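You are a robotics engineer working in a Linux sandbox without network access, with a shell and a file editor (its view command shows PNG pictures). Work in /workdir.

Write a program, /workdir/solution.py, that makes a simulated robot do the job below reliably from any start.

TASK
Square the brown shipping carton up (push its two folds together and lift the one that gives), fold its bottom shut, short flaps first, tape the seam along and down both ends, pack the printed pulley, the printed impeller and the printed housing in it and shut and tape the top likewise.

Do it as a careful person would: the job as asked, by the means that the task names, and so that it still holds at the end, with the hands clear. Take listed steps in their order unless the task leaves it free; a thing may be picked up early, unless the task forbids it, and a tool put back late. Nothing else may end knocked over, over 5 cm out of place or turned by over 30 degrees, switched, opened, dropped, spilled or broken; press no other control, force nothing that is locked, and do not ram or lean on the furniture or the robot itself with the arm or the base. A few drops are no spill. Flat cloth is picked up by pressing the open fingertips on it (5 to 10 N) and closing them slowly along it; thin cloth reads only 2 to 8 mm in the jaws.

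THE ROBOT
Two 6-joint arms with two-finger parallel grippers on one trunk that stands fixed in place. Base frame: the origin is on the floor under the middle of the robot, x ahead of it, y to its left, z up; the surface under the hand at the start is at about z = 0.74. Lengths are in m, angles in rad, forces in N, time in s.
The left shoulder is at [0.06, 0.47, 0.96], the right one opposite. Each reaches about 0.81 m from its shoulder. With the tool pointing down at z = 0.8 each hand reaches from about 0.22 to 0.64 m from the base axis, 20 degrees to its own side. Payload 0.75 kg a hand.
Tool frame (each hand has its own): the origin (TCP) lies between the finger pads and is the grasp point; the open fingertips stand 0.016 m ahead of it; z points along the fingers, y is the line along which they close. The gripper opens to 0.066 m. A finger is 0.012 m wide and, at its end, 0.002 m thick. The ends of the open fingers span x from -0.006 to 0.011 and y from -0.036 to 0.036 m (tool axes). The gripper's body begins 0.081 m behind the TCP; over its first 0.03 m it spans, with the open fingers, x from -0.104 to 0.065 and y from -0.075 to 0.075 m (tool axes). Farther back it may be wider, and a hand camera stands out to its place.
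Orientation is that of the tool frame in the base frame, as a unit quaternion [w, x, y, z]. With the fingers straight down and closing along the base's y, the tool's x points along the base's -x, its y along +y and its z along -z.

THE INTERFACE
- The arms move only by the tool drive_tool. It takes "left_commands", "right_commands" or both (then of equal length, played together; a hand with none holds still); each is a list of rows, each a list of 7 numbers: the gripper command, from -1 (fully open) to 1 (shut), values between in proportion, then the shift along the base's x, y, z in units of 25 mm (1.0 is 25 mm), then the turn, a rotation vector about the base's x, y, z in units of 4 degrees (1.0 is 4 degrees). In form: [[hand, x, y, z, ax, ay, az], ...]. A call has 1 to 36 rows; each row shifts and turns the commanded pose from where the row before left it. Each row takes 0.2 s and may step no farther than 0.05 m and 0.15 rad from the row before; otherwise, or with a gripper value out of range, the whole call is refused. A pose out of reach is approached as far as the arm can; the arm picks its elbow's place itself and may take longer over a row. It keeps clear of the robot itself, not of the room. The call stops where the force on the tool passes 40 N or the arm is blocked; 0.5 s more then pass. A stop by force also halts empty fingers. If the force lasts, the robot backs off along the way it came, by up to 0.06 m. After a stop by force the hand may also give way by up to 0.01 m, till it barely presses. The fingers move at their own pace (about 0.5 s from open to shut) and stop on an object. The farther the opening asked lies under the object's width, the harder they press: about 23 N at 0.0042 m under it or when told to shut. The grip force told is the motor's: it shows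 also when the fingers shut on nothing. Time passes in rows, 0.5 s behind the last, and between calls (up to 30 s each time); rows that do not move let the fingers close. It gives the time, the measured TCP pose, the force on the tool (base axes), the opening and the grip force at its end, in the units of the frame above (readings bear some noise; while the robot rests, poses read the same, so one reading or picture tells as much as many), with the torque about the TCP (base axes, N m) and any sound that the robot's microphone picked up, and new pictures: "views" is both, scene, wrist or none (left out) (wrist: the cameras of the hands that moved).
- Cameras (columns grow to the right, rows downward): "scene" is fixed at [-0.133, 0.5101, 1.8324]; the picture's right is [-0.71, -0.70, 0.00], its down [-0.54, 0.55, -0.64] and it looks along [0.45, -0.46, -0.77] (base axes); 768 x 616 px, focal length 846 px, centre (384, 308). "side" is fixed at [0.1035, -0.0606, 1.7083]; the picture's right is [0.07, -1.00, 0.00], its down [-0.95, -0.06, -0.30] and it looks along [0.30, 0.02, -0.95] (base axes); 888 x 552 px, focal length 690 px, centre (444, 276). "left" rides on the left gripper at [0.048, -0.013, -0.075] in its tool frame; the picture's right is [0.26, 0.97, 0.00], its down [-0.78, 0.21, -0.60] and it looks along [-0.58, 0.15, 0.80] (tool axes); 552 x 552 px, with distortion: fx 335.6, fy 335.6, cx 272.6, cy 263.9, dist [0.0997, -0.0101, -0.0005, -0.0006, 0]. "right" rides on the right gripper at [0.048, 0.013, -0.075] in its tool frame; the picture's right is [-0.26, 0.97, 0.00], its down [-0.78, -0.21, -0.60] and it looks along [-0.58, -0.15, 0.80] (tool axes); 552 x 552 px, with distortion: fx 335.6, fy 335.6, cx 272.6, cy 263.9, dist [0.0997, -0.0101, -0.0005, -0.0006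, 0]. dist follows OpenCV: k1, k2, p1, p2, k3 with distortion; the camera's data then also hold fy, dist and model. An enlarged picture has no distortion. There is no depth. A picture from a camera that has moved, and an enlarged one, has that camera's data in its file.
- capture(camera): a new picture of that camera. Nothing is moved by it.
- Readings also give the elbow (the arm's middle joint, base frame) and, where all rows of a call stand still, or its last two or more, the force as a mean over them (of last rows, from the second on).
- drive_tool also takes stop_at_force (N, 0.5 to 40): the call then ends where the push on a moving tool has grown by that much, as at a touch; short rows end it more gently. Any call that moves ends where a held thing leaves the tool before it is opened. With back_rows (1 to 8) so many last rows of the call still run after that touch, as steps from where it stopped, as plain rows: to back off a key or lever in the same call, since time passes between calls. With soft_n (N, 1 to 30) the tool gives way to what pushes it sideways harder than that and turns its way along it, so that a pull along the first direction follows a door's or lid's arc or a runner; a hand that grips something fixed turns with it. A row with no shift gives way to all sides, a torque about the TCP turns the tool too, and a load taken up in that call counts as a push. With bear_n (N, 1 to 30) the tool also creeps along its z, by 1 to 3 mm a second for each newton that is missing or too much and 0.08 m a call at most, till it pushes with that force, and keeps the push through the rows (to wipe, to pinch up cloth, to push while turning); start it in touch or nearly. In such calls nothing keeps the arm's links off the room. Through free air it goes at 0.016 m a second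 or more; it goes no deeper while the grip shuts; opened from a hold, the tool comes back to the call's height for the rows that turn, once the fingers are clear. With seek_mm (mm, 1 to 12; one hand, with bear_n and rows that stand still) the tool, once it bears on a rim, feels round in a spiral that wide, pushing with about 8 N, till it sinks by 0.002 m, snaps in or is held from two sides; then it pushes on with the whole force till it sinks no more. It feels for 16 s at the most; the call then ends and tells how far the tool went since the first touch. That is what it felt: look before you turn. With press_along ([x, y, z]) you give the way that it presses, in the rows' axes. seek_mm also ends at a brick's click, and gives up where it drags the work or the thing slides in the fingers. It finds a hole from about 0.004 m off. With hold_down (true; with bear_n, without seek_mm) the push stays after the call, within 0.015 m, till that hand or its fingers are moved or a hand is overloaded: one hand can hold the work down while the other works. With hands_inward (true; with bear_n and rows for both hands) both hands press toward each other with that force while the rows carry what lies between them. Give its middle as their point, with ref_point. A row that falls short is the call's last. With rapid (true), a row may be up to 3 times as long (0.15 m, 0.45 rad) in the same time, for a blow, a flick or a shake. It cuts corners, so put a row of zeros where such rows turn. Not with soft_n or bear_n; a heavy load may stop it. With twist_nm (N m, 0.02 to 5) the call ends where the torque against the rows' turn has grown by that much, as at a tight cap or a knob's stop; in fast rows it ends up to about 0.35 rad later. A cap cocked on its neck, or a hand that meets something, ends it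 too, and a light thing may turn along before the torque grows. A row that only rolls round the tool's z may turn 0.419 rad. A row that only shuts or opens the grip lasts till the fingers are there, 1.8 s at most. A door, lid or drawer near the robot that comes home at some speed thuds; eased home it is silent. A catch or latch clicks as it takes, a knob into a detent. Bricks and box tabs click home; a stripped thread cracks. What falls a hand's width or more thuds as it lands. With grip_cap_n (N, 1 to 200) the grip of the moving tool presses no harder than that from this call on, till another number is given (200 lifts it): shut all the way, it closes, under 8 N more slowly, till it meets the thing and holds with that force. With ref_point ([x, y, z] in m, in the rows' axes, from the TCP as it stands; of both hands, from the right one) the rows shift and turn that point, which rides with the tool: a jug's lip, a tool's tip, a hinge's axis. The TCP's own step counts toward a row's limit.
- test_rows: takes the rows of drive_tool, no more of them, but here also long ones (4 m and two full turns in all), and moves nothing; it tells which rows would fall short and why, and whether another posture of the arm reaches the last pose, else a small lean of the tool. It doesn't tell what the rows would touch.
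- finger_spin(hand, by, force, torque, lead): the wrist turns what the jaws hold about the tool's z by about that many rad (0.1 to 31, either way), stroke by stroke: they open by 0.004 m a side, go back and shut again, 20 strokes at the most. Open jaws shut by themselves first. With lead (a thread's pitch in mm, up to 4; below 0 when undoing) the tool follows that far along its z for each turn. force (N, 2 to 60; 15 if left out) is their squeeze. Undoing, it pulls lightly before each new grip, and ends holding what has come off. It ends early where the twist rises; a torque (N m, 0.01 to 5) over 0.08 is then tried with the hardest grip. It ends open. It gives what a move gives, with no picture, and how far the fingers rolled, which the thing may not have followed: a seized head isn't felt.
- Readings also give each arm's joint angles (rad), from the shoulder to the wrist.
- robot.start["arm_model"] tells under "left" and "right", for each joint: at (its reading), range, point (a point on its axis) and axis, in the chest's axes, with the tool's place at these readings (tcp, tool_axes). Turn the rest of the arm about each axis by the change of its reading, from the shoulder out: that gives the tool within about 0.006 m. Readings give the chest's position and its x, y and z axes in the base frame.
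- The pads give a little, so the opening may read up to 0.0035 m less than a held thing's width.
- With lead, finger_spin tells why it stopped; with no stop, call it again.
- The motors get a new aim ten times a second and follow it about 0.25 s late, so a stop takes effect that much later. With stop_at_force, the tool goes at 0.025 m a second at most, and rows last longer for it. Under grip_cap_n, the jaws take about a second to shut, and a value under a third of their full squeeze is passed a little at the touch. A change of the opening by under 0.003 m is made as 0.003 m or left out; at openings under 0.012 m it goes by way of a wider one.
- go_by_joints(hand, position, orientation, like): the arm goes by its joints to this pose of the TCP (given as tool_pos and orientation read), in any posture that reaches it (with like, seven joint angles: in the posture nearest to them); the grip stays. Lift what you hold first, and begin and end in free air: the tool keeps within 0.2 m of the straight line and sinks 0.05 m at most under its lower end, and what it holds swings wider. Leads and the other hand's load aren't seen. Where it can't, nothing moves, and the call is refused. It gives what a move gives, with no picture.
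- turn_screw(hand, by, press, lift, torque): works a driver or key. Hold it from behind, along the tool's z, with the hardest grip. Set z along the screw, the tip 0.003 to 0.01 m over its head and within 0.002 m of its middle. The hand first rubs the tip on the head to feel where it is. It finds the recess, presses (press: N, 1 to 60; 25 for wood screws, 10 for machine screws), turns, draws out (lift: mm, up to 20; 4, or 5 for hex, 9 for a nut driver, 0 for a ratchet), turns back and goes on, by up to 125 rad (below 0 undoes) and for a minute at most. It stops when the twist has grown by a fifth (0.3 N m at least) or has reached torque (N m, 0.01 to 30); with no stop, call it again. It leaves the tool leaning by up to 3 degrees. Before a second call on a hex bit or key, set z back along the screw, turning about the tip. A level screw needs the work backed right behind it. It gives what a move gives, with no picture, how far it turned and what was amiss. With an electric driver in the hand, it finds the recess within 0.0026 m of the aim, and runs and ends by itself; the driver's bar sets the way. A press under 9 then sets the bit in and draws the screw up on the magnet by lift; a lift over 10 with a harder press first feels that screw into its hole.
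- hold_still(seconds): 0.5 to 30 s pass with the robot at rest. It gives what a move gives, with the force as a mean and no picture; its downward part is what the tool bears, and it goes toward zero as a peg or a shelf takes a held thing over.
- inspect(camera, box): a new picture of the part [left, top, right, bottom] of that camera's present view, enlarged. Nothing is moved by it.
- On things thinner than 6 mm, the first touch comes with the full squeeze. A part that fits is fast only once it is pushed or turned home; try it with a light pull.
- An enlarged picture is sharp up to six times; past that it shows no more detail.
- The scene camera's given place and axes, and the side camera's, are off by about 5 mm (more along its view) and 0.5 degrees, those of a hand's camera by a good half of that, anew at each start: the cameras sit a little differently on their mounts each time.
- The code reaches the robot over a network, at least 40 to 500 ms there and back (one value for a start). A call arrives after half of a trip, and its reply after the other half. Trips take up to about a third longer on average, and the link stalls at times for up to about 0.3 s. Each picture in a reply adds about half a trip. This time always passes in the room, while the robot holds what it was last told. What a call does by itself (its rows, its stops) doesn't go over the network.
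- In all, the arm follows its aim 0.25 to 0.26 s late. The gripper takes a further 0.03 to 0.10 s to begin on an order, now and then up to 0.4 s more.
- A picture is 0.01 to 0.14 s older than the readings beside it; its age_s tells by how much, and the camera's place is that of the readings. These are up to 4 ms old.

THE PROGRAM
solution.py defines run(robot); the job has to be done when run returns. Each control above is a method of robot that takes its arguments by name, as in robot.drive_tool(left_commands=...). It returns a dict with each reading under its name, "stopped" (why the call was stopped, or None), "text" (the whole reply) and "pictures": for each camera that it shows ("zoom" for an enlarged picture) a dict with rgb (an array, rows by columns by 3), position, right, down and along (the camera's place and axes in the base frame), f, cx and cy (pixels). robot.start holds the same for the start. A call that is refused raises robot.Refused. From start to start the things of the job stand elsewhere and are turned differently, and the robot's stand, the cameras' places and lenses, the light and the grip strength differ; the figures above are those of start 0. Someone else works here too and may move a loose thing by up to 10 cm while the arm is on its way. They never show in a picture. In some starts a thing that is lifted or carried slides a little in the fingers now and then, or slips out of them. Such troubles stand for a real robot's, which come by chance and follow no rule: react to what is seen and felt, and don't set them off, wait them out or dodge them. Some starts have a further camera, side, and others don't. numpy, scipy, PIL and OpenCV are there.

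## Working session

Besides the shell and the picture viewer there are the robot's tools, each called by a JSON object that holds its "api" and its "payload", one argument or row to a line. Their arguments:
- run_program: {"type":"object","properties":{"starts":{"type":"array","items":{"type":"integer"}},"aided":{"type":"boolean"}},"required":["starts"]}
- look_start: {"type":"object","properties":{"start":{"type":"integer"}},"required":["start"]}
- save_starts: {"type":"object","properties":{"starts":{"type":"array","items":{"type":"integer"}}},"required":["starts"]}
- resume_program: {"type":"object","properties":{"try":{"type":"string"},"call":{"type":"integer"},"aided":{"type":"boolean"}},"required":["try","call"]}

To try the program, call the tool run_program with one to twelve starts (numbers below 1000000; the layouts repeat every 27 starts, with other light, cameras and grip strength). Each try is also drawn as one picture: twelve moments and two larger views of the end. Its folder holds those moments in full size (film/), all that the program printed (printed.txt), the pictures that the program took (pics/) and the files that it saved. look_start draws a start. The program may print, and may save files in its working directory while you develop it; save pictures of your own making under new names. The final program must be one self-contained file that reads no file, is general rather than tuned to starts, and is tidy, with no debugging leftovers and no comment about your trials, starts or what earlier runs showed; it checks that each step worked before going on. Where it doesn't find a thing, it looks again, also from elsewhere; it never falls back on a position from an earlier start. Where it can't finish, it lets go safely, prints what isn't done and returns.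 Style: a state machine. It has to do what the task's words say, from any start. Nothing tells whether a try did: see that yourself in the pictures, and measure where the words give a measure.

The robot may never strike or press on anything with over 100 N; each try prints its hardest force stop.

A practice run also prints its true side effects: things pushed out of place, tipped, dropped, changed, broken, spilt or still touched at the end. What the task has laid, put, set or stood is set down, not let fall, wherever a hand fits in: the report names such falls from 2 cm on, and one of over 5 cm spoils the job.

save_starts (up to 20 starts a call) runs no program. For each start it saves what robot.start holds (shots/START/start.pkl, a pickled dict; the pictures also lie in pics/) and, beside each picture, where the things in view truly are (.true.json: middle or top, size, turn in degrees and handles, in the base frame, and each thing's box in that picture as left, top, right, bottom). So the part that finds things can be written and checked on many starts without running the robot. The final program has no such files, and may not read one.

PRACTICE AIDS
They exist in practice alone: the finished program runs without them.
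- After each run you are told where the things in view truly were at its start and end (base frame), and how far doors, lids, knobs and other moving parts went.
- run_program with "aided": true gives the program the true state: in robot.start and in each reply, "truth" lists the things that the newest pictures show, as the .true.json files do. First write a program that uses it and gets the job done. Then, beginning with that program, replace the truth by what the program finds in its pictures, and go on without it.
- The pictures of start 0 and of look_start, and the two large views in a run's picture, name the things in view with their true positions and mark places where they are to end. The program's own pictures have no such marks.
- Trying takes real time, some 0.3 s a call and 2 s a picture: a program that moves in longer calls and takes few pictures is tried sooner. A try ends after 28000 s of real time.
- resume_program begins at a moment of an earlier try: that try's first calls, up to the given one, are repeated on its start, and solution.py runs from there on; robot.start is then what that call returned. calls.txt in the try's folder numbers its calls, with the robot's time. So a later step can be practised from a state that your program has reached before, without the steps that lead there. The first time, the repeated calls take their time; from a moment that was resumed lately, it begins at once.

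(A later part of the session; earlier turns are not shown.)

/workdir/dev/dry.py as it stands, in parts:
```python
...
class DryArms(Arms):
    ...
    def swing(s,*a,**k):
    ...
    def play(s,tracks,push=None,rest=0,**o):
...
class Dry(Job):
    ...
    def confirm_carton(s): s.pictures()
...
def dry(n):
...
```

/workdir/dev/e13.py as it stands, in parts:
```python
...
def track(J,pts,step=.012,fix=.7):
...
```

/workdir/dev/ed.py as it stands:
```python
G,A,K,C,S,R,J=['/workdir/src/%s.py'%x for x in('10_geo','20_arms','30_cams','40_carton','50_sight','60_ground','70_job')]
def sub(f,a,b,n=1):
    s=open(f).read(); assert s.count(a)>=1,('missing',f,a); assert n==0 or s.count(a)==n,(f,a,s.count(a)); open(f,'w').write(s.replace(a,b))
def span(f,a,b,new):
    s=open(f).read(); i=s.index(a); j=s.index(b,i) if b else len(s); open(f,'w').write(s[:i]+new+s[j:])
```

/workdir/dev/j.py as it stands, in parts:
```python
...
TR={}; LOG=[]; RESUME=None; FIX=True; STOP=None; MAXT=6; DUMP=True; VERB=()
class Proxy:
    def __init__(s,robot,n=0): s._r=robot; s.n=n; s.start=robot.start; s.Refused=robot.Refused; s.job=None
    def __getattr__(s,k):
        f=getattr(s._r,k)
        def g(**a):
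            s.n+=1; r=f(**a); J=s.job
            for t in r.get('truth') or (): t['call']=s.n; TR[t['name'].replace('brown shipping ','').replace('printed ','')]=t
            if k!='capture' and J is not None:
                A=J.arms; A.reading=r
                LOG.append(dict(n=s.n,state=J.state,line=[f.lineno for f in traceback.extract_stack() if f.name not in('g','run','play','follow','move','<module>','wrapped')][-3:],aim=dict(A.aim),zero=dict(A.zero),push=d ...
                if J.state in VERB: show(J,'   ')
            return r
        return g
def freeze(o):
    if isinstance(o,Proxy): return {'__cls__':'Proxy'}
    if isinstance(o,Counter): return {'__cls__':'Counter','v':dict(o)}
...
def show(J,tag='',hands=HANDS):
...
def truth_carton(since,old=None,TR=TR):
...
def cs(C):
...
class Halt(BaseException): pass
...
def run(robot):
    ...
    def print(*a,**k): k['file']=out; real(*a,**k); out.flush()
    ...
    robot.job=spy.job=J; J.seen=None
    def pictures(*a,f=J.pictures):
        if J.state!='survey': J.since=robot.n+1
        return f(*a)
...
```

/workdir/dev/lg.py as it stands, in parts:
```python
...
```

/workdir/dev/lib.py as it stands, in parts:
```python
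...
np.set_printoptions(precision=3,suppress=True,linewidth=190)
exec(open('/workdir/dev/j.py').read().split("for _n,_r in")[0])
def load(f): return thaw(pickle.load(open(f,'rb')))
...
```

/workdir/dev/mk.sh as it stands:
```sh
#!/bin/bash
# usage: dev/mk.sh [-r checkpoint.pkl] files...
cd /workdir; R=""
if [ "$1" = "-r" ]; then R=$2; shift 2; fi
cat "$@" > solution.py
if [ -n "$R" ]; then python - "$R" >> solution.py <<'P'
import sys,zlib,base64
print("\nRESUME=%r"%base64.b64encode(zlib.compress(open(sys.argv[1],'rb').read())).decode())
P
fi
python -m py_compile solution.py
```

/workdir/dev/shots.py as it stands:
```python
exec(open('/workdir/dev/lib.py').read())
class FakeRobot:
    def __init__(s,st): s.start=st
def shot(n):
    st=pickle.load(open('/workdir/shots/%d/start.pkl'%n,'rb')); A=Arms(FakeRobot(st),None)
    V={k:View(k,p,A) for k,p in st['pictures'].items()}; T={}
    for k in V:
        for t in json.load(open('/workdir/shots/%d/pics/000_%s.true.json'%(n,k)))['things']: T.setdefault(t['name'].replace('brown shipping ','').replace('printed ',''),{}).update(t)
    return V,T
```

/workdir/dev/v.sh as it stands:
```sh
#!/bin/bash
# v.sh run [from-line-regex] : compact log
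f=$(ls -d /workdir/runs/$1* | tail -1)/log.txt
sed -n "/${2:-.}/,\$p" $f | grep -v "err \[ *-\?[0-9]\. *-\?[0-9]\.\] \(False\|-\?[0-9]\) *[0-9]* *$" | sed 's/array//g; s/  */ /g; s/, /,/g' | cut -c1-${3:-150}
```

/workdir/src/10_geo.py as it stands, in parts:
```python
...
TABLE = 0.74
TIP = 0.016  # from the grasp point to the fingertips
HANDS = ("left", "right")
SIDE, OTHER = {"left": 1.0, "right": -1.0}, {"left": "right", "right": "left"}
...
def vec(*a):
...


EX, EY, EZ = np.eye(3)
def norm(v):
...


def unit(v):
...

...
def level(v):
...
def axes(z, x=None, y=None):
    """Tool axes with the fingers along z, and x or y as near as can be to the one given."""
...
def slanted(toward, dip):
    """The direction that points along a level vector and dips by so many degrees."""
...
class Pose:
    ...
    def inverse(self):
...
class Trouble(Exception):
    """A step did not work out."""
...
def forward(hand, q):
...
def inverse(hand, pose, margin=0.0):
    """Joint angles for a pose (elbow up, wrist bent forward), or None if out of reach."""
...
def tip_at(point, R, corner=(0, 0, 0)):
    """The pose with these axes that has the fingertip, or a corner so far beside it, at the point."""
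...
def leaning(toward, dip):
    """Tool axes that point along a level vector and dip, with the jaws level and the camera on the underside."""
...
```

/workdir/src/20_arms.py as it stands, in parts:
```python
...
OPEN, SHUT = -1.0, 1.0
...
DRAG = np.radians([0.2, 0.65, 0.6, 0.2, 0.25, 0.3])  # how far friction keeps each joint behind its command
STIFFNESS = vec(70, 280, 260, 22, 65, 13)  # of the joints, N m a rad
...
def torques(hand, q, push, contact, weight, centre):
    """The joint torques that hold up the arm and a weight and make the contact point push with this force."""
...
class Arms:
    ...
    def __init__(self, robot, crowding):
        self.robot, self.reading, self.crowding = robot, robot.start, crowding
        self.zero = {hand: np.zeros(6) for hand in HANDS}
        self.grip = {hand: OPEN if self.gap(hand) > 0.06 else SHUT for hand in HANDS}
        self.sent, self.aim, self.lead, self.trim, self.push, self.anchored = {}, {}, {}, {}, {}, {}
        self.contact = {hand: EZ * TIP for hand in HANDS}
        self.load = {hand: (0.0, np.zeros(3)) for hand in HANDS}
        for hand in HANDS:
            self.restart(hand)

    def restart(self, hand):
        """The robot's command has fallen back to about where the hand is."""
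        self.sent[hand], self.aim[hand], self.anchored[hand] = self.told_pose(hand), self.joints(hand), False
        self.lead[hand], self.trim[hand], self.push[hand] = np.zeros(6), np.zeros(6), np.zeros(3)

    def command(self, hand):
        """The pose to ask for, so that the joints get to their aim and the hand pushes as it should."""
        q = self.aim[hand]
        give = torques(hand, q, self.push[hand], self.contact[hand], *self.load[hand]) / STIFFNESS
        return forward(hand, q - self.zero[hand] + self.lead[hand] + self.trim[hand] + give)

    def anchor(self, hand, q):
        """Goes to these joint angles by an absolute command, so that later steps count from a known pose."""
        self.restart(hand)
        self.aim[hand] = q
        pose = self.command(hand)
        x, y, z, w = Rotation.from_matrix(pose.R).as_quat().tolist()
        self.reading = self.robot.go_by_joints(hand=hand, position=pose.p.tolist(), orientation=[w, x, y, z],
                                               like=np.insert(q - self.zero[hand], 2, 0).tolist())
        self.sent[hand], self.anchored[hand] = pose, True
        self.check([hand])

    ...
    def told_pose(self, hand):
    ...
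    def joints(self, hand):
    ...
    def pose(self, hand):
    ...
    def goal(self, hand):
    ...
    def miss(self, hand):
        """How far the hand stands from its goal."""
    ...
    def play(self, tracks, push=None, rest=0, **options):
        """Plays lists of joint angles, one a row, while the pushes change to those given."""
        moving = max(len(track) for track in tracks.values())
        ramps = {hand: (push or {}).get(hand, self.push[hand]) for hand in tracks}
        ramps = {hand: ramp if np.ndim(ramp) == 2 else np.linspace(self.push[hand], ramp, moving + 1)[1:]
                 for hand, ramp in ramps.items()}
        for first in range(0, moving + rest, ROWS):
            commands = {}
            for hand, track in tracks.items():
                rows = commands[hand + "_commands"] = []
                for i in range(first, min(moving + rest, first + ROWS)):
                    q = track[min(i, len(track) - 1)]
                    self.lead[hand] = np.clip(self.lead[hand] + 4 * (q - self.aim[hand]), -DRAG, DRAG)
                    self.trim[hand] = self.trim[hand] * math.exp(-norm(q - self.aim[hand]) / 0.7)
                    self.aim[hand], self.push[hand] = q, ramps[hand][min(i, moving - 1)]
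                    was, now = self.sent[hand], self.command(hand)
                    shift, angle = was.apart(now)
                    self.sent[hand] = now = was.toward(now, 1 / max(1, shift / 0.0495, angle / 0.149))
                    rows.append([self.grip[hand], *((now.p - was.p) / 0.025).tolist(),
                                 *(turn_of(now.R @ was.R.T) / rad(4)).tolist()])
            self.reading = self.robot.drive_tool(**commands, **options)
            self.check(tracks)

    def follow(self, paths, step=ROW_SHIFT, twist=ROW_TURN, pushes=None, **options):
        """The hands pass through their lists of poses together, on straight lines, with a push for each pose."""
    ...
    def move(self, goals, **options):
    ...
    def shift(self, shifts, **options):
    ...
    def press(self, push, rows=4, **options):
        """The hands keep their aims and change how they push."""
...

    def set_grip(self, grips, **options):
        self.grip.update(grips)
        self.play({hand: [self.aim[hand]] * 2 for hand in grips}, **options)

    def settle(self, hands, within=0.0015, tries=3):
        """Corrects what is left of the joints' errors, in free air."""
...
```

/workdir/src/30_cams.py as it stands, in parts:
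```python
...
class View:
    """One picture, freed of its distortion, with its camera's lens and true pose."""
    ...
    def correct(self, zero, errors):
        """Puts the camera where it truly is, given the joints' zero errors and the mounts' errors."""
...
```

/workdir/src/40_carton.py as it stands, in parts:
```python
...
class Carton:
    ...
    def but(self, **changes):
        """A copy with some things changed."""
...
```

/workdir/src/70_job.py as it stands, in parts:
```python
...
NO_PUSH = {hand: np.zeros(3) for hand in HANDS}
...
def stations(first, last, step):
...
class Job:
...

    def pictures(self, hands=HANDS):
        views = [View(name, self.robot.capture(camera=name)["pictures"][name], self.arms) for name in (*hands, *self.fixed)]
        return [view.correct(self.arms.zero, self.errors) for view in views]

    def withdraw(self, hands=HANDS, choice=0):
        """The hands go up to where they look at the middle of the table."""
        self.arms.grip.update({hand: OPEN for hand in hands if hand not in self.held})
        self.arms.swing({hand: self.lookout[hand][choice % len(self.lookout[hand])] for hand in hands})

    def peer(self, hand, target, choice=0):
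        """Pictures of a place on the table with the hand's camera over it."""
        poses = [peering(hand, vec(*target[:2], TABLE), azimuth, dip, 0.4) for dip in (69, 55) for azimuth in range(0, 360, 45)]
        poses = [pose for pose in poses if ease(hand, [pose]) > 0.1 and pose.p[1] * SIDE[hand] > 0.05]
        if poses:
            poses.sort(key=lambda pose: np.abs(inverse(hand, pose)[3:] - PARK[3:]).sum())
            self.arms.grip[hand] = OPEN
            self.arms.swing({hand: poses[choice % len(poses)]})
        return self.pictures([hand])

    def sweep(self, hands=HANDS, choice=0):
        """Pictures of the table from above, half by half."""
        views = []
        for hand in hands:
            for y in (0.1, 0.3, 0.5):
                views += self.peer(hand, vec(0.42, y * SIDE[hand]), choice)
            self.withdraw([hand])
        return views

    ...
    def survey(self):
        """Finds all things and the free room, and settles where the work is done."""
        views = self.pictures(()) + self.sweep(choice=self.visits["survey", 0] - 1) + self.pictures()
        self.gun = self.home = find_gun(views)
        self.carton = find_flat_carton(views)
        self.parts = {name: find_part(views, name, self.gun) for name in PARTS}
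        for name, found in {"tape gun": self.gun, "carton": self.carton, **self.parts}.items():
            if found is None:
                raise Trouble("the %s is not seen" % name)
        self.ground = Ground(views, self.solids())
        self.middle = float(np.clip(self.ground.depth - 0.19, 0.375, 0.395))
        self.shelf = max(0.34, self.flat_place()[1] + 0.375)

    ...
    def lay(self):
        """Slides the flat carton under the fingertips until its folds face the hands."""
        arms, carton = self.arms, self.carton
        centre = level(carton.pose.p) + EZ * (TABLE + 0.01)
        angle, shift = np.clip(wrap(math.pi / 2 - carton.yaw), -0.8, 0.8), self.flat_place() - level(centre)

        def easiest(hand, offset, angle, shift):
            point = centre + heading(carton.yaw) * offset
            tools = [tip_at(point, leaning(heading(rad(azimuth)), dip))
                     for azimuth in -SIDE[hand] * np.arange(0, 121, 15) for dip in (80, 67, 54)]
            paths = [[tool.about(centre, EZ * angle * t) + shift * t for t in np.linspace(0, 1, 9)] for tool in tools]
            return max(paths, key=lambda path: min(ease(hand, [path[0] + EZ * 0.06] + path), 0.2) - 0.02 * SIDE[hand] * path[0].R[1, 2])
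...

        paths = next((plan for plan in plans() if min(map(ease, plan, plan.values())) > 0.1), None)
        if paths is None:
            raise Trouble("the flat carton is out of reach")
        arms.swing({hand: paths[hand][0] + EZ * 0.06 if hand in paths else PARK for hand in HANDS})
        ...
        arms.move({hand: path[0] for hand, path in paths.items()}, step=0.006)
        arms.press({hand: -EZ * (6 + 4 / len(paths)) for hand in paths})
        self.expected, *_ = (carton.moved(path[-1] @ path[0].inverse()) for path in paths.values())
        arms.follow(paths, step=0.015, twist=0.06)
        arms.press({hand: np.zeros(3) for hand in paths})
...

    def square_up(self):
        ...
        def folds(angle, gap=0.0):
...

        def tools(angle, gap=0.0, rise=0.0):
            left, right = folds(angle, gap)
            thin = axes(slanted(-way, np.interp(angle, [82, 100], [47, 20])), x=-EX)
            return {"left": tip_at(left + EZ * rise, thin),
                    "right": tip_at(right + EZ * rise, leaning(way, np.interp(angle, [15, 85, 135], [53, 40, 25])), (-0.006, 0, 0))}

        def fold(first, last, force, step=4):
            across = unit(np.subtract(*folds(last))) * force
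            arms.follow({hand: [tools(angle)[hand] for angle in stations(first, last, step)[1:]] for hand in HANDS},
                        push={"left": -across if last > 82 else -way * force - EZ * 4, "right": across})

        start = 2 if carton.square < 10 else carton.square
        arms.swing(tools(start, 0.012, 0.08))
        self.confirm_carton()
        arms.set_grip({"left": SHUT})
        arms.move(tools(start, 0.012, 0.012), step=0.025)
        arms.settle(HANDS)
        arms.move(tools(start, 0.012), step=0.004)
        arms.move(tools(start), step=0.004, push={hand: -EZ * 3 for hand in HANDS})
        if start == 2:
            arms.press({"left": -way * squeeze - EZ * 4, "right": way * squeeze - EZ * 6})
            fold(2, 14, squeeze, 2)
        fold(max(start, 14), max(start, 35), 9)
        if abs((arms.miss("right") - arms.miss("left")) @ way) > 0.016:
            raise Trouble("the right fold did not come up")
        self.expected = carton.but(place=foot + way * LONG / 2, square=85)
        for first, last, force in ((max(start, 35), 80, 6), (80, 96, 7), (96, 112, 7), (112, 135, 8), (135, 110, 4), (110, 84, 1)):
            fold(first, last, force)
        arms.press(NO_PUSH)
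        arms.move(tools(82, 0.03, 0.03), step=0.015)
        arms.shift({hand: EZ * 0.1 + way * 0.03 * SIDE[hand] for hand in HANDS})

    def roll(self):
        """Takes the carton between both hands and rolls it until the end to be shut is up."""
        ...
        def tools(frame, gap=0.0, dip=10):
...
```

```bash
cd /workdir; export OMP_NUM_THREADS=1; F=1 python dev/lg.py 050_start117 161 168; echo; F=1 python dev/lg.py 050_start117 203 215; echo;  F=1 python dev/lg.py 050_start117 244 251; echo;  F=1 python dev/lg.py 050_start123 176 189;  echo;  F=1 python dev/lg.py 050_start125 174 187
cat > /tmp/k.py <<'E'
exec(open('/workdir/dev/lib.py').read())
def KK(hand,pose,c=EZ*TIP):
    q=inverse(hand,pose); Jm=np.array([(forward(hand,q+s)@c-forward(hand,q)@c)/1e-5 for s in np.eye(6)*1e-5]).T
    C=Jm@np.diag(1/STIFFNESS)@Jm.T
    print(hand,np.degrees(q).round(),'\nC mm/N',(C*1e3).round(2).tolist(),'\nK N/mm',(np.linalg.inv(C)/1e3).round(2).tolist(),'\nfric N',(np.abs(np.linalg.pinv(Jm.T))@(DRAG*STIFFNESS)).round(1), 'lever',np.linalg.norm(Jm,axis=0).round(2))
KK('left',tip_at(vec(.395,.12,.741),axes(slanted(-EY,47),x=-EX)))
KK('right',tip_at(vec(.4,-.26,.745),leaning(EY,53)))
print(DRAG*STIFFNESS)
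E
python /tmp/k.py
```

```text
161 sq l[395 125 755] m[1 -1 1] g0 P[0 0 0] F[3 -3 -7] r[399 -279 755] m[-3 1 0] g66 P[0 0 0] F[2 1 -4]
162 sq l[397 125 746] m[4 0 4] g0 P[0 0 0] F[-6 5 6] r[402 -280 745] m[0 0 1] g66 P[0 0 0] F[-9 -2 9]
163 sq l[396 117 741] m[3 3 0] g0 P[0 0 -3] F[-7 6 4] r[403 -280 744] m[1 -12 1] g65 P[0 0 -3] F[-13 -13 18]
164 sq l[369 80 750] m[-25 -33 8] g0 P[0 -18 -4] F[-3 2 0] r[384 -230 746] m[-18 38 2] g66 P[0 18 -6] F[-6 -2 4]
165 sq l[368 79 750] m[-25 -34 8] g0 P[0 -18 -4] F[-3 2 1] r[383 -226 783] m[-19 37 8] g66 P[0 18 -2] F[6 0 -7]
166 sq l[382 92 748] m[-12 -22 7] g0 P[0 -9 -4] F[1 -1 2] r[390 -218 830] m[-10 22 4] g66 P[0 9 -2] F[-3 -1 -7]
167 sq l[390 102 746] m[-3 -11 5] g0 P[0 0 0] F[-2 -3 2] r[391 -218 831] m[-10 22 5] g66 P[0 9 -2] F[-2 0 -6]
168 sq l[391 100 751] m[-3 -14 10] g14 P[0 0 0] F[-1 -3 8] r[392 -218 831] m[-9 22 6] g66 P[0 9 -2] F[-2 -1 -7]

203 sq l[403 143 755] m[1 -2 2] g0 P[0 0 0] F[6 -2 -6] r[390 -261 756] m[0 0 0] g66 P[0 0 0] F[5 3 -7]
204 sq l[405 142 745] m[3 -3 3] g0 P[0 0 0] F[-6 4 5] r[391 -261 744] m[1 -1 1] g66 P[0 0 0] F[-8 -3 9]
205 sq l[403 134 740] m[2 2 -1] g0 P[0 0 -3] F[-8 3 5] r[393 -261 744] m[3 -12 1] g66 P[0 0 -3] F[-12 -13 16]
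206 sq l[399 123 743] m[-3 -10 2] g0 P[-1 -20 -4] F[-7 24 7] r[394 -245 745] m[4 4 1] g66 P[1 20 -6] F[-4 -24 7]
207 sq l[399 123 744] m[-3 -10 3] g0 P[-1 -20 -4] F[-5 25 8] r[389 -240 779] m[-1 4 3] g66 P[1 20 -2] F[-2 -22 -4]
208 sq l[399 123 743] m[-3 -9 2] g0 P[0 -9 -4] F[-5 11 4] r[391 -216 830] m[0 5 4] g66 P[0 9 -2] F[-2 -9 -4]
209 sq l[399 124 742] m[-3 -8 1] g0 P[0 -6 -4] F[-4 6 3] r[395 -117 892] m[1 4 4] g66 P[0 5 -3] F[-5 -8 6]
210 sq l[401 120 801] m[-1 -6 6] g0 P[0 -6 3] F[3 4 4] r[395 -109 893] m[1 7 5] g66 P[0 6 -3] F[2 -1 8]
211 sq l[414 112 855] m[13 9 4] g0 P[0 -7 1] F[-2 15 -4] r[395 -114 892] m[0 2 3] g66 P[0 7 -1] F[1 -10 9]
212 sq l[385 31 917] m[-14 -14 0] g0 P[0 -8 -1] F[-2 1 -6] r[383 -99 892] m[-11 16 5] g66 P[0 8 1] F[2 2 4]
213 sq l[396 100 844] m[-5 -6 0] g0 P[0 -4 1] F[3 -1 4] r[391 -109 889] m[-3 7 0] g66 P[0 4 -1] F[-1 -2 -6]
214 sq l[402 128 752] m[0 -4 3] g0 P[0 -1 1] F[-7 3 5] r[396 -116 888] m[2 0 -1] g66 P[0 1 -1] F[-1 -2 -6]
215 sq l[403 128 750] m[1 -4 1] g0 P[0 0 0] F[-5 1 5] r[396 -115 889] m[2 1 0] g66 P[0 0 0] F[-1 -1 -6]

244 sq l[408 141 754] m[-1 -1 0] g0 P[0 0 0] F[8 -3 -6] r[384 -263 755] m[-1 -1 0] g66 P[0 0 0] F[4 2 -4]
245 sq l[410 141 745] m[1 -1 4] g0 P[0 0 0] F[-6 4 5] r[386 -263 745] m[2 -1 2] g66 P[0 0 0] F[-7 -2 8]
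246 sq l[407 131 741] m[-1 1 0] g0 P[0 0 -3] F[-7 6 5] r[389 -263 745] m[3 -12 1] g66 P[0 0 -3] F[-10 -16 17]
247 sq l[375 85 752] m[-33 -45 10] g0 P[-1 -22 -4] F[-2 4 1] r[371 -218 748] m[-14 33 5] g66 P[1 22 -6] F[-4 -4 3]
248 sq l[373 82 754] m[-35 -48 13] g0 P[-1 -22 -4] F[-4 7 7] r[370 -214 781] m[-16 32 6] g66 P[1 22 -2] F[8 -3 -9]
249 sq l[395 107 748] m[-13 -23 7] g0 P[-1 -9 -4] F[-2 1 4] r[379 -207 829] m[-8 16 3] g66 P[1 9 -2] F[-1 -2 -6]
250 sq l[409 121 746] m[0 -9 5] g0 P[0 0 0] F[1 -2 3] r[379 -206 830] m[-8 17 4] g66 P[1 9 -2] F[-1 -1 -6]
251 sq l[409 118 751] m[1 -12 10] g14 P[0 0 0] F[-3 -1 7] r[379 -206 830] m[-8 17 5] g66 P[1 9 -2] F[-1 -1 -6]

176 sq l[383 103 753] m[-2 0 0] g0 P[0 0 0] F[5 -5 -8] r[409 -302 756] m[0 0 0] g66 P[0 0 0] F[0 1 -5]
177 sq l[385 103 743] m[0 -1 2] g0 P[0 0 0] F[-5 3 6] r[412 -302 747] m[3 -1 3] g66 P[0 0 0] F[-7 -2 8]
178 sq l[388 97 739] m[2 6 -2] g0 P[0 0 -3] F[-6 7 4] r[414 -303 746] m[5 -13 3] g66 P[0 0 -3] F[-10 -12 16]
179 sq l[381 85 741] m[-5 -7 0] g0 P[1 -16 -4] F[0 15 4] r[413 -286 746] m[4 4 3] g66 P[-1 16 -6] F[0 -19 8]
180 sq l[381 84 742] m[-5 -7 0] g0 P[1 -16 -4] F[0 15 4] r[409 -280 781] m[1 4 5] g66 P[-1 16 -2] F[6 -16 -4]
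181 sq l[380 84 742] m[-5 -7 1] g0 P[1 -9 -4] F[-6 10 5] r[409 -256 832] m[2 6 6] g66 P[-1 9 -2] F[-1 -8 -3]
182 sq l[380 85 739] m[-5 -6 -2] g0 P[0 -6 -4] F[0 2 0] r[402 -157 893] m[1 6 5] g66 P[0 5 -3] F[-5 -7 7]
183 sq l[379 75 800] m[-8 -10 5] g0 P[0 -6 3] F[1 0 3] r[398 -148 893] m[-3 9 5] g66 P[0 6 -3] F[4 0 7]
184 sq l[379 52 855] m[-8 -10 4] g0 P[0 -7 1] F[-1 4 -6] r[395 -145 893] m[-5 11 5] g66 P[0 7 -1] F[2 0 6]
185 sq l[388 3 913] m[-3 -1 -4] g0 P[0 -8 -1] F[-3 13 1] r[403 -154 891] m[2 2 3] g66 P[0 8 1] F[1 -9 6]
186 sq l[381 59 844] m[-7 -6 -1] g0 P[0 -4 1] F[1 -1 4] r[399 -149 891] m[-2 7 3] g66 P[0 4 -1] F[-1 -2 -3]
187 sq l[385 90 750] m[-1 -1 1] g0 P[0 -1 1] F[-7 6 4] r[402 -157 888] m[1 0 -1] g66 P[0 1 -1] F[0 -2 -6]
188 sq l[385 90 747] m[-1 -1 -2] g0 P[0 0 0] F[-5 3 4] r[403 -156 889] m[2 1 0] g66 P[0 0 0] F[-2 -1 -4]
189 sq l[381 120 769] m[-3 -1 -3] g0 P[0 0 0] F[5 -5 -7] r[398 -186 916] m[-4 1 -3] g66 P[0 0 0] F[7 3 -4]

174 sq l[403 143 753] m[0 -1 -1] g0 P[0 0 0] F[-3 1 -2] r[392 -261 757] m[1 0 1] g66 P[0 0 0] F[-2 1 -6]
175 sq l[404 144 741] m[1 0 -1] g0 P[0 0 0] F[-6 2 5] r[395 -260 746] m[4 1 3] g66 P[0 0 0] F[-5 0 4]
176 sq l[408 142 740] m[5 10 -1] g0 P[0 0 -3] F[-8 12 13] r[397 -254 745] m[6 -6 1] g66 P[0 0 -3] F[-6 -6 9]
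177 sq l[402 130 740] m[-1 -3 -1] g0 P[0 -16 -4] F[-2 20 6] r[392 -242 745] m[1 7 1] g66 P[0 16 -6] F[-4 -17 5]
178 sq l[402 129 740] m[0 -3 -1] g0 P[0 -16 -4] F[0 18 6] r[390 -237 780] m[-2 7 4] g66 P[0 16 -2] F[4 -15 -5]
179 sq l[402 129 740] m[-1 -3 -1] g0 P[0 -9 -4] F[-2 9 4] r[393 -213 831] m[1 8 5] g66 P[0 9 -2] F[-1 -8 -4]
180 sq l[402 128 740] m[-1 -4 -1] g0 P[0 -6 -4] F[-3 6 6] r[394 -115 893] m[-1 7 5] g66 P[0 5 -3] F[-7 -6 7]
181 sq l[396 117 797] m[-6 -8 2] g0 P[0 -6 3] F[2 1 2] r[392 -109 892] m[-3 7 4] g66 P[0 6 -3] F[0 0 5]
182 sq l[395 94 854] m[-7 -9 2] g0 P[0 -7 1] F[-1 4 -7] r[390 -107 891] m[-5 9 3] g66 P[0 7 -1] F[2 0 5]
183 sq l[403 48 912] m[3 3 -5] g0 P[0 -8 -1] F[0 11 -6] r[395 -112 890] m[0 3 2] g66 P[0 8 1] F[0 -7 6]
184 sq l[395 101 844] m[-7 -6 0] g0 P[0 -4 1] F[1 -2 2] r[392 -108 891] m[-3 8 3] g66 P[0 4 -1] F[-1 -2 -4]
185 sq l[406 131 750] m[3 -1 1] g0 P[0 -1 1] F[-6 5 4] r[396 -114 889] m[1 3 0] g66 P[0 1 -1] F[0 -1 -6]
186 sq l[405 132 748] m[2 0 -1] g0 P[0 0 0] F[-5 3 4] r[396 -114 889] m[1 2 1] g66 P[0 0 0] F[2 0 -5]
187 sq l[402 162 767] m[-2 0 -4] g0 P[0 0 0] F[6 -4 -7] r[394 -146 917] m[0 1 -1] g66 P[0 0 0] F[8 4 -4]
left [ 31.  39. 110.  82.  36. -41.] 
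C mm/N [[3.08, 1.3, 0.64], [1.3, 2.22, -0.74], [0.64, -0.74, 1.33]] 
K N/mm [[0.8, -0.74, -0.79], [-0.74, 1.23, 1.04], [-0.79, 1.04, 1.72]] 
fric N [ 8.3 10.1 11.6] lever [0.48 0.52 0.47 0.13 0.22 0.  ]
right [  13.   32.  120.   67.   40. -135.] 
C mm/N [[2.27, -0.76, 0.6], [-0.76, 2.2, 0.51], [0.6, 0.51, 0.91]] 
K N/mm [[0.81, 0.46, -0.8], [0.46, 0.79, -0.75], [-0.8, -0.75, 2.05]] 
fric N [ 8.4  7.2 12.6] lever [0.4  0.44 0.47 0.14 0.22 0.  ]
[0.244 3.176 2.723 0.077 0.284 0.068]
```

```bash
cd /workdir; export OMP_NUM_THREADS=1; cat > /tmp/e.py <<'E'
exec(open('/workdir/dev/ed.py').read())
# --- arms: friction follows the push; bear
sub(A,'''    def command(self, hand):
        """The pose to ask for, so that the joints get to their aim and the hand pushes as it should."""
        q = self.aim[hand]
        give = torques(hand, q, self.push[hand], self.contact[hand], *self.load[hand]) / STIFFNESS
        return forward(hand, q - self.zero[hand] + self.lead[hand] + self.trim[hand] + give)
''','''    def give(self, hand):
        return torques(hand, self.aim[hand], self.push[hand], self.contact[hand], *self.load[hand]) / STIFFNESS

    def command(self, hand):
        """The pose to ask for, so that the joints get to their aim and the hand pushes as it should."""
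        return forward(hand, self.aim[hand] - self.zero[hand] + self.lead[hand] + self.trim[hand] + self.give(hand))

    def advance(self, hand, q, push):
        """Takes a new aim and push. Friction works against the way in which either changes."""
        step, give = q - self.aim[hand], self.give(hand)
        self.aim[hand], self.push[hand] = q, push
        self.lead[hand] = np.clip(self.lead[hand] + 4 * step + self.give(hand) - give, -DRAG, DRAG)
        self.trim[hand] = self.trim[hand] * math.exp(-norm(step) / 0.7)
''')
sub(A,'''                    q = track[min(i, len(track) - 1)]
                    self.lead[hand] = np.clip(self.lead[hand] + 4 * (q - self.aim[hand]), -DRAG, DRAG)
                    self.trim[hand] = self.trim[hand] * math.exp(-norm(q - self.aim[hand]) / 0.7)
                    self.aim[hand], self.push[hand] = q, ramps[hand][min(i, moving - 1)]
''','''                    self.advance(hand, track[min(i, len(track) - 1)], ramps[hand][min(i, moving - 1)])
''')
sub(A,'''    def set_grip(self''','''    def bear_down(self, forces, rounds=6):
        """The hands go down until they bear on something with these forces. Gives how far above their aims that is."""
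        before = {hand: self.goal(hand).p[2] for hand in forces}
        self.press({hand: self.push[hand] * (1, 1, 0) - EZ * force for hand, force in forces.items()})
        for _ in range(rounds):
            shifts = {hand: EZ * self.miss(hand)[2] for hand in forces if abs(self.miss(hand)[2]) > 0.001}
            if not shifts:
                break
            self.shift(shifts)
        return {hand: EZ * (self.pose(hand).p[2] - before[hand]) for hand in forces}

    def set_grip(self''')
sub(A,", self.trim, self.push, self.anchored = {}, {}, {}, {}, {}, {}",", self.trim, self.push = {}, {}, {}, {}, {}")
sub(A,"self.sent[hand], self.aim[hand], self.anchored[hand] = self.told_pose(hand), self.joints(hand), False","self.sent[hand], self.aim[hand] = self.told_pose(hand), self.joints(hand)")
sub(A,"self.sent[hand], self.anchored[hand] = pose, True","self.sent[hand] = pose")
# --- pictures
span(J,"    def pictures(self","    def withdraw",'''    def pictures(self, hands=HANDS, fixed=True):
        names = [*hands, *self.fixed * fixed]
        views = [View(name, self.robot.capture(camera=name)["pictures"][name], self.arms) for name in names]
        return [view.correct(self.arms.zero, self.errors) for view in views]

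''')
sub(J,"def peer(self, hand, target, choice=0):","def peer(self, hand, target, choice=0, fixed=True):")
sub(J,'''            self.arms.swing({hand: poses[choice % len(poses)]})
        return self.pictures([hand])''','''            self.arms.swing({hand: poses[choice % len(poses)]})
        return self.pictures([hand], fixed)''')
sub(J,'''        views = []
        for hand in hands:
            for y in (0.1, 0.3, 0.5):
                views += self.peer(hand, vec(0.42, y * SIDE[hand]), choice)
            self.withdraw([hand])
        return views''','''        views = []
        for hand in hands:
            for y in (0.1, 0.3, 0.5):
                views += self.peer(hand, vec(0.42, y * SIDE[hand]), choice, False)
            self.withdraw([hand])
        return views + self.pictures(hands)''')
sub(J,'''self.pictures(()) + self.sweep(choice=self.visits["survey", 0] - 1) + self.pictures()''','''self.pictures(()) + self.sweep(choice=self.visits["survey", 0] - 1)''')
# --- lay
sub(J,"centre = level(carton.pose.p) + EZ * (TABLE + 0.01)","centre = level(carton.pose.p) + EZ * (TABLE + 0.018)")
sub(J,'''        arms.press({hand: -EZ * (6 + 4 / len(paths)) for hand in paths})
''','''        felt = arms.bear_down({hand: 6 + 4 / len(paths) for hand in paths})
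''')
sub(J,"        arms.follow(paths, step=0.015, twist=0.06)","        arms.follow({hand: [pose + felt[hand] for pose in path] for hand, path in paths.items()}, step=0.015, twist=0.06)")
# --- square_up
span(J,"        def tools(angle, gap=0.0, rise=0.0):","        self.expected = carton.but(place=foot",'''        def tools(angle, gap=0.0, rise=0.0):
            left, right = folds(angle, gap)
            thin = axes(slanted(-way, np.interp(angle, [82, 100], [47, 20])), x=-EX)
            broad = leaning(way, np.interp(angle, [15, 85, 135], [55, 40, 25]))
            return {"left": tip_at(left + felt["left"] + EZ * rise, thin),
                    "right": tip_at(right + felt["right"] + EZ * rise, broad, (-0.006, 0, 0))}

        def fold(first, last, force, step=4):
            across = unit(np.subtract(*folds(last))) * force
            arms.follow({hand: [tools(angle)[hand] for angle in stations(first, last, step)[1:]] for hand in HANDS},
                        push={"left": -across if last > 82 else -way * min(force, 9) - EZ * 12, "right": across})

        start, felt = 2 if carton.square < 10 else carton.square, {hand: np.zeros(3) for hand in HANDS}
        arms.swing(tools(start, 0.012, 0.08))
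        self.confirm_carton()
        arms.set_grip({"left": SHUT})
        arms.move(tools(start, 0.012, 0.012), step=0.025)
        arms.settle(HANDS)
        arms.move(tools(start, 0.012), step=0.004)
        grounded = HANDS if start == 2 else ["left"]
        felt.update(arms.bear_down({hand: 10 for hand in grounded}))
        arms.move(tools(start, 0.012, 0.0015), push=NO_PUSH)
        arms.move(tools(start, -0.003, 0.0015), step=0.004)
        arms.move({**tools(start, -0.003), "right": tools(start)["right"]}, push={"left": -EZ * 14})
        if start == 2:
            arms.press({"left": -way * 9 - EZ * 14, "right": way * squeeze - EZ * 5})
            if arms.miss("left")[2] > 0.003:
                raise Trouble("the left fingertips ride up on the fold")
            fold(2, 14, squeeze, 2)
        fold(max(start, 14), max(start, 35), 9)
        if abs((arms.miss("right") - arms.miss("left")) @ way) > 0.02:
            raise Trouble("the right fold did not come up")
''')
H='/workdir/dev/j.py'
sub(H,"VERB=()","VERB=(); TRACE=(); TRACE_ROWS=4; TRACE_CAM='side'")
sub(H,"                if J.state in VERB: show(J,'   ')\n","""                if J.state in VERB: show(J,'   ')
                if J.state in TRACE and k=='drive_tool' and TRACE_IF(J):
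                    n=s.n; s.capture(camera=TRACE_CAM); T=truth_carton(s.n,J.true); J.true=T or J.true
                    print('  #%d'%n,*['%s%s m%s P%s'%(h[0],((A.pose(h)@A.contact[h])*1e3).round().astype(int),((A.pose(h)@A.contact[h]-A.goal(h)@A.contact[h])*1e3).round().astype(int),A.push[h].round().astype(int)) for h in HANDS],cs(T),r.get('heard') or '')
""")
sub(H,"class Proxy:","TRACE_IF=lambda J: any(norm(p)>.1 for p in J.arms.push.values())\nclass Proxy:")
sub(H,"    def pictures(*a,f=J.pictures):","""    def play(*a,f=J.arms.play,**k):
        global ROWS
        ROWS=TRACE_ROWS if J.state in TRACE and (k.get('push') or TRACE_IF(J)) else 36
        return f(*a,**k)
    J.arms.play=play
    def pictures(*a,f=J.pictures):""")
E
python /tmp/e.py; grep -n anchored src/*.py dev/dry.py
cat > dev/x.py <<'E'
STOP=lambda J,name: name in('roll','lay') or J.visits['square_up',0]>=2 and name=='square_up'
E
dev/mk.sh -r runs/050_start117/ck_127_square_up.pkl src/*.py dev/j.py dev/x.py
```

```text
dev/dry.py:21:    def anchor(s,h,q): s.aim[h]=q; s.anchored[h]=True; s.sync(); s.t+=2
```

{"api": "resume_program", "payload": {
  "try": "050_start117",
  "call": 127,
  "aided": true
}}

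```text
start 117: the program ran to its end; ended at 246 s after 31 calls; force stops 0; side effects: none; picture: runs/051_start117/film.png
truly, at the start (base frame, m): brown shipping carton middle [0.351, -0.098, 0.742], turned -66.0 degrees; printed pulley middle [0.345, 0.164, 0.755], turned 134.0 degrees; brown shipping carton inside top [0.31, -0.117, 0.818], turned -66.0 degrees; printed impeller middle [0.436, 0.129, 0.754], turned -96.0 degrees; printed housing middle [0.55, 0.179, 0.757], turned 20.0 degrees; brown shipping carton left bottom flap middle [0.259, -0.101, 0.748], turned to 0.0 degrees (shut 90.0, open 0.0); brown shipping carton front bottom flap middle [0.27, -0.135, 0.742], turned to 0.0 degrees (shut 90.0, open 0.0); brown shipping carton left wall middle [0.336, -0.066, 0.748], turned to 2.0 degrees (shut 90.0, open 0.0); brown shipping carton back bottom flap middle [0.331, -0.271, 0.751], turned to 0.0 degrees (shut 90.0, open 0.0); brown shipping carton back wall middle [0.412, -0.235, 0.751], turned to 178.0 degrees (shut 90.0, open 0.0); brown shipping carton left top flap middle [0.414, -0.031, 0.748], turned to 0.0 degrees (shut 90.0, open 0.0); brown shipping carton front top flap middle [0.432, -0.062, 0.742], turned to 0.0 degrees (shut 90.0, open 0.0); brown shipping carton back top flap middle [0.493, -0.199, 0.751], turned to 0.0 degrees (shut 90.0, open 0.0); red scrap tray middle [0.49, 0.38, 0.754], turned -90.0 degrees; blue tape gun middle [0.413, -0.465, 0.769], turned 25.0 degrees
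truly, at the end (base frame, m): brown shipping carton middle [0.395, 0.006, 0.742], turned -90.0 degrees; printed pulley middle [0.263, 0.343, 0.755], turned 164.0 degrees; printed impeller middle [0.315, 0.44, 0.754], turned -37.0 degrees; printed housing middle [0.35, 0.345, 0.757], turned -75.0 degrees; brown shipping carton right bottom flap middle [0.31, -0.121, 0.817], turned to 0.1 degrees (shut 90.0, open 0.0); brown shipping carton right wall middle [0.395, -0.122, 0.817], turned to 78.2 degrees (shut 90.0, open 0.0); brown shipping carton left bottom flap middle [0.31, 0.102, 0.818], turned to 0.0 degrees (shut 90.0, open 0.0); brown shipping carton left wall middle [0.395, 0.102, 0.818], turned to 78.2 degrees (shut 90.0, open 0.0); brown shipping carton back bottom flap middle [0.306, -0.025, 0.892], turned to 0.0 degrees (shut 90.0, open 0.0); brown shipping carton back wall middle [0.395, -0.025, 0.892], turned to 101.8 degrees (shut 90.0, open 0.0); brown shipping carton right top flap middle [0.48, -0.121, 0.817], turned to 0.1 degrees (shut 90.0, open 0.0); brown shipping carton left top flap middle [0.48, 0.102, 0.818], turned to 0.0 degrees (shut 90.0, open 0.0); brown shipping carton back top flap middle [0.484, -0.025, 0.892], turned to 0.0 degrees (shut 90.0, open 0.0); blue tape gun middle [0.413, -0.465, 0.769], turned 25.0 degrees; red scrap tray middle [0.49, 0.38, 0.754], turned -90.0 degrees; thumb nut middle [0.424, 0.587, 0.834], turned -90.0 degrees
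truly, parts that move: brown shipping carton left bottom flap turns from 90 (shut) to 0 (open) degrees: 0 at the start, 0 to 0 on the way, 0 at the end; brown shipping carton front bottom flap turns from 90 (shut) to 0 (open) degrees: 0 at the start, 0 to 0.4 on the way, 0.4 at the end; brown shipping carton left wall turns from 90 (shut) to 0 (open) degrees: 2 at the start, 2 to 135 on the way, 78.2 at the end; brown shipping carton back bottom flap turns from 90 (shut) to 0 (open) degrees: 0 at the start, 0 to 0 on the way, 0 at the end; brown shipping carton back wall turns from 90 (shut) to 0 (open) degrees: 178 at the start, 45 to 178 on the way, 101.8 at the end; brown shipping carton left top flap turns from 90 (shut) to 0 (open) degrees: 0 at the start, 0 to 0 on the way, 0 at the end; brown shipping carton front top flap turns from 90 (shut) to 0 (open) degrees: 0 at the start, 0 to 0.4 on the way, 0.4 at the end; brown shipping carton back top flap turns from 90 (shut) to 0 (open) degrees: 0 at the start, 0 to 0 on the way, 0 at the end
END roll #158 t=245 troubles 0
```

```bash
cd /workdir; export OMP_NUM_THREADS=1; F=1 python dev/lg.py 051 134 153
```

```text
134 sq l[392 133 752] m[-1 2 -1] g0 P[0 0 0] F[6 -4 -6] r[403 -273 756] m[0 0 0] g66 P[0 0 0] F[3 1 -4]
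135 sq l[393 133 753] m[-1 1 -1] g0 P[0 0 0] F[-2 1 -5] r[405 -274 756] m[1 0 1] g66 P[0 0 0] F[5 2 -5]
136 sq l[396 131 744] m[3 -1 3] g0 P[0 0 0] F[-6 3 6] r[407 -273 746] m[4 0 2] g66 P[0 0 0] F[-7 -1 4]
137 sq l[394 134 738] m[1 3 -3] g0 P[0 0 -10] F[-3 0 6] r[408 -274 745] m[4 -1 1] g66 P[0 0 -10] F[-2 1 14]
138 sq l[394 134 738] m[0 2 0] g0 P[0 0 -10] F[-8 5 14] r[408 -274 745] m[4 -1 0] g66 P[0 0 -10] F[8 4 1]
139 sq l[396 131 744] m[2 -1 5] g0 P[0 0 0] F[1 0 -5] r[408 -272 750] m[4 1 4] g66 P[0 0 0] F[3 1 -6]
140 sq l[397 118 742] m[3 1 3] g0 P[0 0 0] F[-7 5 3] r[407 -260 749] m[4 -1 3] g66 P[0 0 0] F[-6 -3 4]
141 sq l[394 119 738] m[0 2 0] g0 P[0 0 -14] F[-2 1 13] r[406 -260 747] m[3 2 3] g66 P[0 0 0] F[-4 1 4]
142 sq l[395 118 738] m[1 2 0] g0 P[0 -9 -14] F[-4 14 15] r[400 -249 746] m[-3 12 2] g66 P[0 16 -5] F[-4 -14 3]
143 sq l[392 122 738] m[-1 2 0] g0 P[0 -9 -12] F[5 6 4] r[400 -242 782] m[-4 15 5] g66 P[0 16 -2] F[8 -9 -5]
144 sq l[392 122 738] m[-2 2 -1] g0 P[0 -9 -12] F[4 5 5] r[403 -225 831] m[0 8 4] g66 P[0 9 -2] F[-1 -7 -5]
145 sq l[388 119 737] m[-6 -1 -1] g0 P[0 -6 -12] F[-1 0 4] r[397 -126 891] m[-3 8 2] g66 P[0 5 -3] F[-6 -6 5]
146 sq l[389 107 794] m[-5 -7 3] g0 P[0 -6 3] F[3 2 3] r[394 -117 893] m[-6 12 3] g66 P[0 6 -3] F[3 0 6]
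147 sq l[391 82 850] m[-4 -9 2] g0 P[0 -7 1] F[1 3 -5] r[393 -116 892] m[-7 12 3] g66 P[0 7 -1] F[3 1 6]
148 sq l[398 33 911] m[2 0 -3] g0 P[0 -8 -1] F[-2 11 -5] r[398 -122 889] m[-2 5 1] g66 P[0 8 1] F[2 -5 2]
149 sq l[388 88 841] m[-6 -6 -1] g0 P[0 -4 1] F[2 -1 2] r[397 -120 891] m[-3 8 2] g66 P[0 4 -1] F[-1 -2 -4]
150 sq l[394 119 745] m[1 -1 -1] g0 P[0 -1 1] F[-7 5 4] r[402 -127 889] m[2 1 -1] g66 P[0 1 -1] F[-2 -2 -5]
151 sq l[394 119 744] m[0 -1 -2] g0 P[0 0 0] F[-4 2 5] r[404 -128 889] m[4 1 -1] g66 P[0 0 0] F[0 0 -5]
152 sq l[392 151 765] m[-1 1 -4] g0 P[0 0 0] F[6 -4 -7] r[400 -156 919] m[0 2 -1] g66 P[0 0 0] F[9 5 -4]
153 sq l[391 182 866] m[-1 2 -3] g0 P[0 0 0] F[5 -3 -5] r[400 -184 1021] m[-1 5 1] g66 P[0 0 0] F[-2 0 -6]
```

```bash
cd /workdir; export OMP_NUM_THREADS=1; cat > /tmp/e.py <<'E'
exec(open('/workdir/dev/ed.py').read())
sub(J,'''tools(start)["right"]}, push={"left": -EZ * 14})''','''tools(start)["right"]},
                  push={"left": -EZ * 14, "right": -EZ * 6 * (start == 2)})''')
sub(J,'''"right": way * squeeze - EZ * 5})''','''"right": way * squeeze - EZ * 8})''')
sub('/workdir/dev/dry.py'," s.anchored[h]=True;","")
E
python /tmp/e.py
cat > dev/x.py <<'E'
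TRACE=('fold_long',); TRACE_ROWS=3
STOP=lambda J,name: name!='fold_long'
E
dev/mk.sh -r runs/050_start123/ck_245_fold_long.pkl src/*.py dev/j.py dev/x.py; dev/v.sh 050_start123 "fold_short" | head
```

```text
>fold_short #214 t=398
 find #231 BOT(392,1) y91 sq88 f[0,90,0,91] | true BOT(388,7) y91 sq88 f[0,92,0,93] d8 
>turn #231 t=438
 find #245 BOT(366,-43) y0 sq88 f[-2,90,0,88] | true BOT(363,-38) y1 sq87 f[-1,92,0,92] d9 
>fold_long #245 t=471
 fit #263 BOT(328,25) y22 sq92 f[2,90,-9,90] | true BOT(328,22) y26 sq89 f[38,92,-5,97] d55 MISSEEN
fold_long: the long flaps are not held shut
 find #278 BOT(333,9) y25 sq88 f[24,94,0,90] | true BOT(330,14) y26 sq87 f[25,92,0,94] d8 
>turn #278 t=536
 find #292 BOT(365,-46) y0 sq88 f[23,93,2,90] | true BOT(361,-40) y1 sq87 f[25,92,0,92] d9 
```

{"api": "resume_program", "payload": {
  "try": "050_start123",
  "call": 245,
  "aided": true
}}

```text
start 123: the program ran to its end; ended at 526 s after 46 calls; force stops 2, the hardest at 41 N; side effects: order carton back bottom is still touched; order carton front bottom is still touched; picture: runs/052_start123/film.png
truly, at the start (base frame, m): brown shipping carton middle [0.37, -0.095, 0.742], turned -90.0 degrees; printed pulley middle [0.282, 0.121, 0.755], turned -2.0 degrees; brown shipping carton inside top [0.325, -0.095, 0.818], turned -90.0 degrees; printed impeller middle [0.585, 0.117, 0.754], turned 124.0 degrees; printed housing middle [0.429, 0.256, 0.757], turned -140.0 degrees; brown shipping carton back wall middle [0.37, -0.245, 0.751], turned to 178.0 degrees (shut 90.0, open 0.0); brown shipping carton right wall middle [0.37, -0.28, 0.744], turned to 2.0 degrees (shut 90.0, open 0.0); brown shipping carton back bottom flap middle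 [0.281, -0.245, 0.751], turned to 0.0 degrees (shut 90.0, open 0.0); brown shipping carton back top flap middle [0.459, -0.245, 0.751], turned to 0.0 degrees (shut 90.0, open 0.0); brown shipping carton right bottom flap middle [0.285, -0.28, 0.744], turned to -0.0 degrees (shut 90.0, open 0.0); brown shipping carton right top flap middle [0.455, -0.28, 0.744], turned to -0.0 degrees (shut 90.0, open 0.0); brown shipping carton left wall middle [0.37, -0.06, 0.748], turned to 2.0 degrees (shut 90.0, open 0.0); brown shipping carton front bottom flap middle [0.281, -0.095, 0.742], turned to 0.0 degrees (shut 90.0, open 0.0); brown shipping carton front top flap middle [0.459, -0.095, 0.742], turned to 0.0 degrees (shut 90.0, open 0.0); brown shipping carton left bottom flap middle [0.285, -0.06, 0.748], turned to 0.0 degrees (shut 90.0, open 0.0); brown shipping carton left top flap middle [0.455, -0.06, 0.748], turned to 0.0 degrees (shut 90.0, open 0.0)
truly, at the end (base frame, m): brown shipping carton middle [0.357, 0.045, 0.866], turned -176.0 degrees; printed pulley middle [0.249, 0.347, 0.755], turned 43.0 degrees; brown shipping carton inside top [0.362, -0.031, 0.911], turned -176.0 degrees; printed impeller middle [0.312, 0.437, 0.754], turned 64.0 degrees; printed housing middle [0.343, 0.345, 0.757], turned -74.0 degrees; brown shipping carton right bottom flap middle [0.286, -0.038, 0.911], turned to 92.5 degrees (shut 90.0, open 0.0); brown shipping carton back bottom flap middle [0.359, -0.07, 0.917], turned to 90.1 degrees (shut 90.0, open 0.0); brown shipping carton front bottom flap middle [0.36, 0.007, 0.917], turned to 90.4 degrees (shut 90.0, open 0.0); brown shipping carton right wall middle [0.248, -0.039, 0.866], turned to 87.5 degrees (shut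 90.0, open 0.0); brown shipping carton back wall middle [0.361, -0.108, 0.866], turned to 92.5 degrees (shut 90.0, open 0.0); brown shipping carton left bottom flap middle [0.433, -0.025, 0.912], turned to 91.6 degrees (shut 90.0, open 0.0); brown shipping carton left wall middle [0.471, -0.024, 0.866], turned to 87.5 degrees (shut 90.0, open 0.0); brown shipping carton right top flap middle [0.248, -0.039, 0.781], turned to 0.0 degrees (shut 90.0, open 0.0); brown shipping carton back top flap middle [0.361, -0.108, 0.778], turned to 0.7 degrees (shut 90.0, open 0.0); brown shipping carton front top flap middle [0.357, 0.044, 0.778], turned to 2.5 degrees (shut 90.0, open 0.0); brown shipping carton left top flap middle [0.471, -0.024, 0.781], turned to 0.0 degrees (shut 90.0, open 0.0)
truly, parts that move: brown shipping carton back wall turns from 90 (shut) to 0 (open) degrees: 178 at the start, 45 to 178 on the way, 92.5 at the end; brown shipping carton right wall turns from 90 (shut) to 0 (open) degrees: 2 at the start, 2 to 135 on the way, 87.5 at the end; brown shipping carton back bottom flap turns from 90 (shut) to 0 (open) degrees: 0 at the start, 0 to 90.4 on the way, 90.1 at the end; brown shipping carton back top flap turns from 90 (shut) to 0 (open) degrees: 0 at the start, -0.8 to 2.2 on the way, 0.7 at the end; brown shipping carton right bottom flap turns from 90 (shut) to 0 (open) degrees: -0 at the start, -0 to 172 on the way, 92.5 at the end; brown shipping carton right top flap turns from 90 (shut) to 0 (open) degrees: -0 at the start, -0 to 0.1 on the way, 0 at the end; brown shipping carton left wall turns from 90 (shut) to 0 (open) degrees: 2 at the start, 2 to 135 on the way, 87.5 at the end; brown shipping carton front bottom flap turns from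 90 (shut) to 0 (open) degrees: 0 at the start, -0.7 to 90.4 on the way, 90.4 at the end
END take_gun #291 t=523 troubles 0
```

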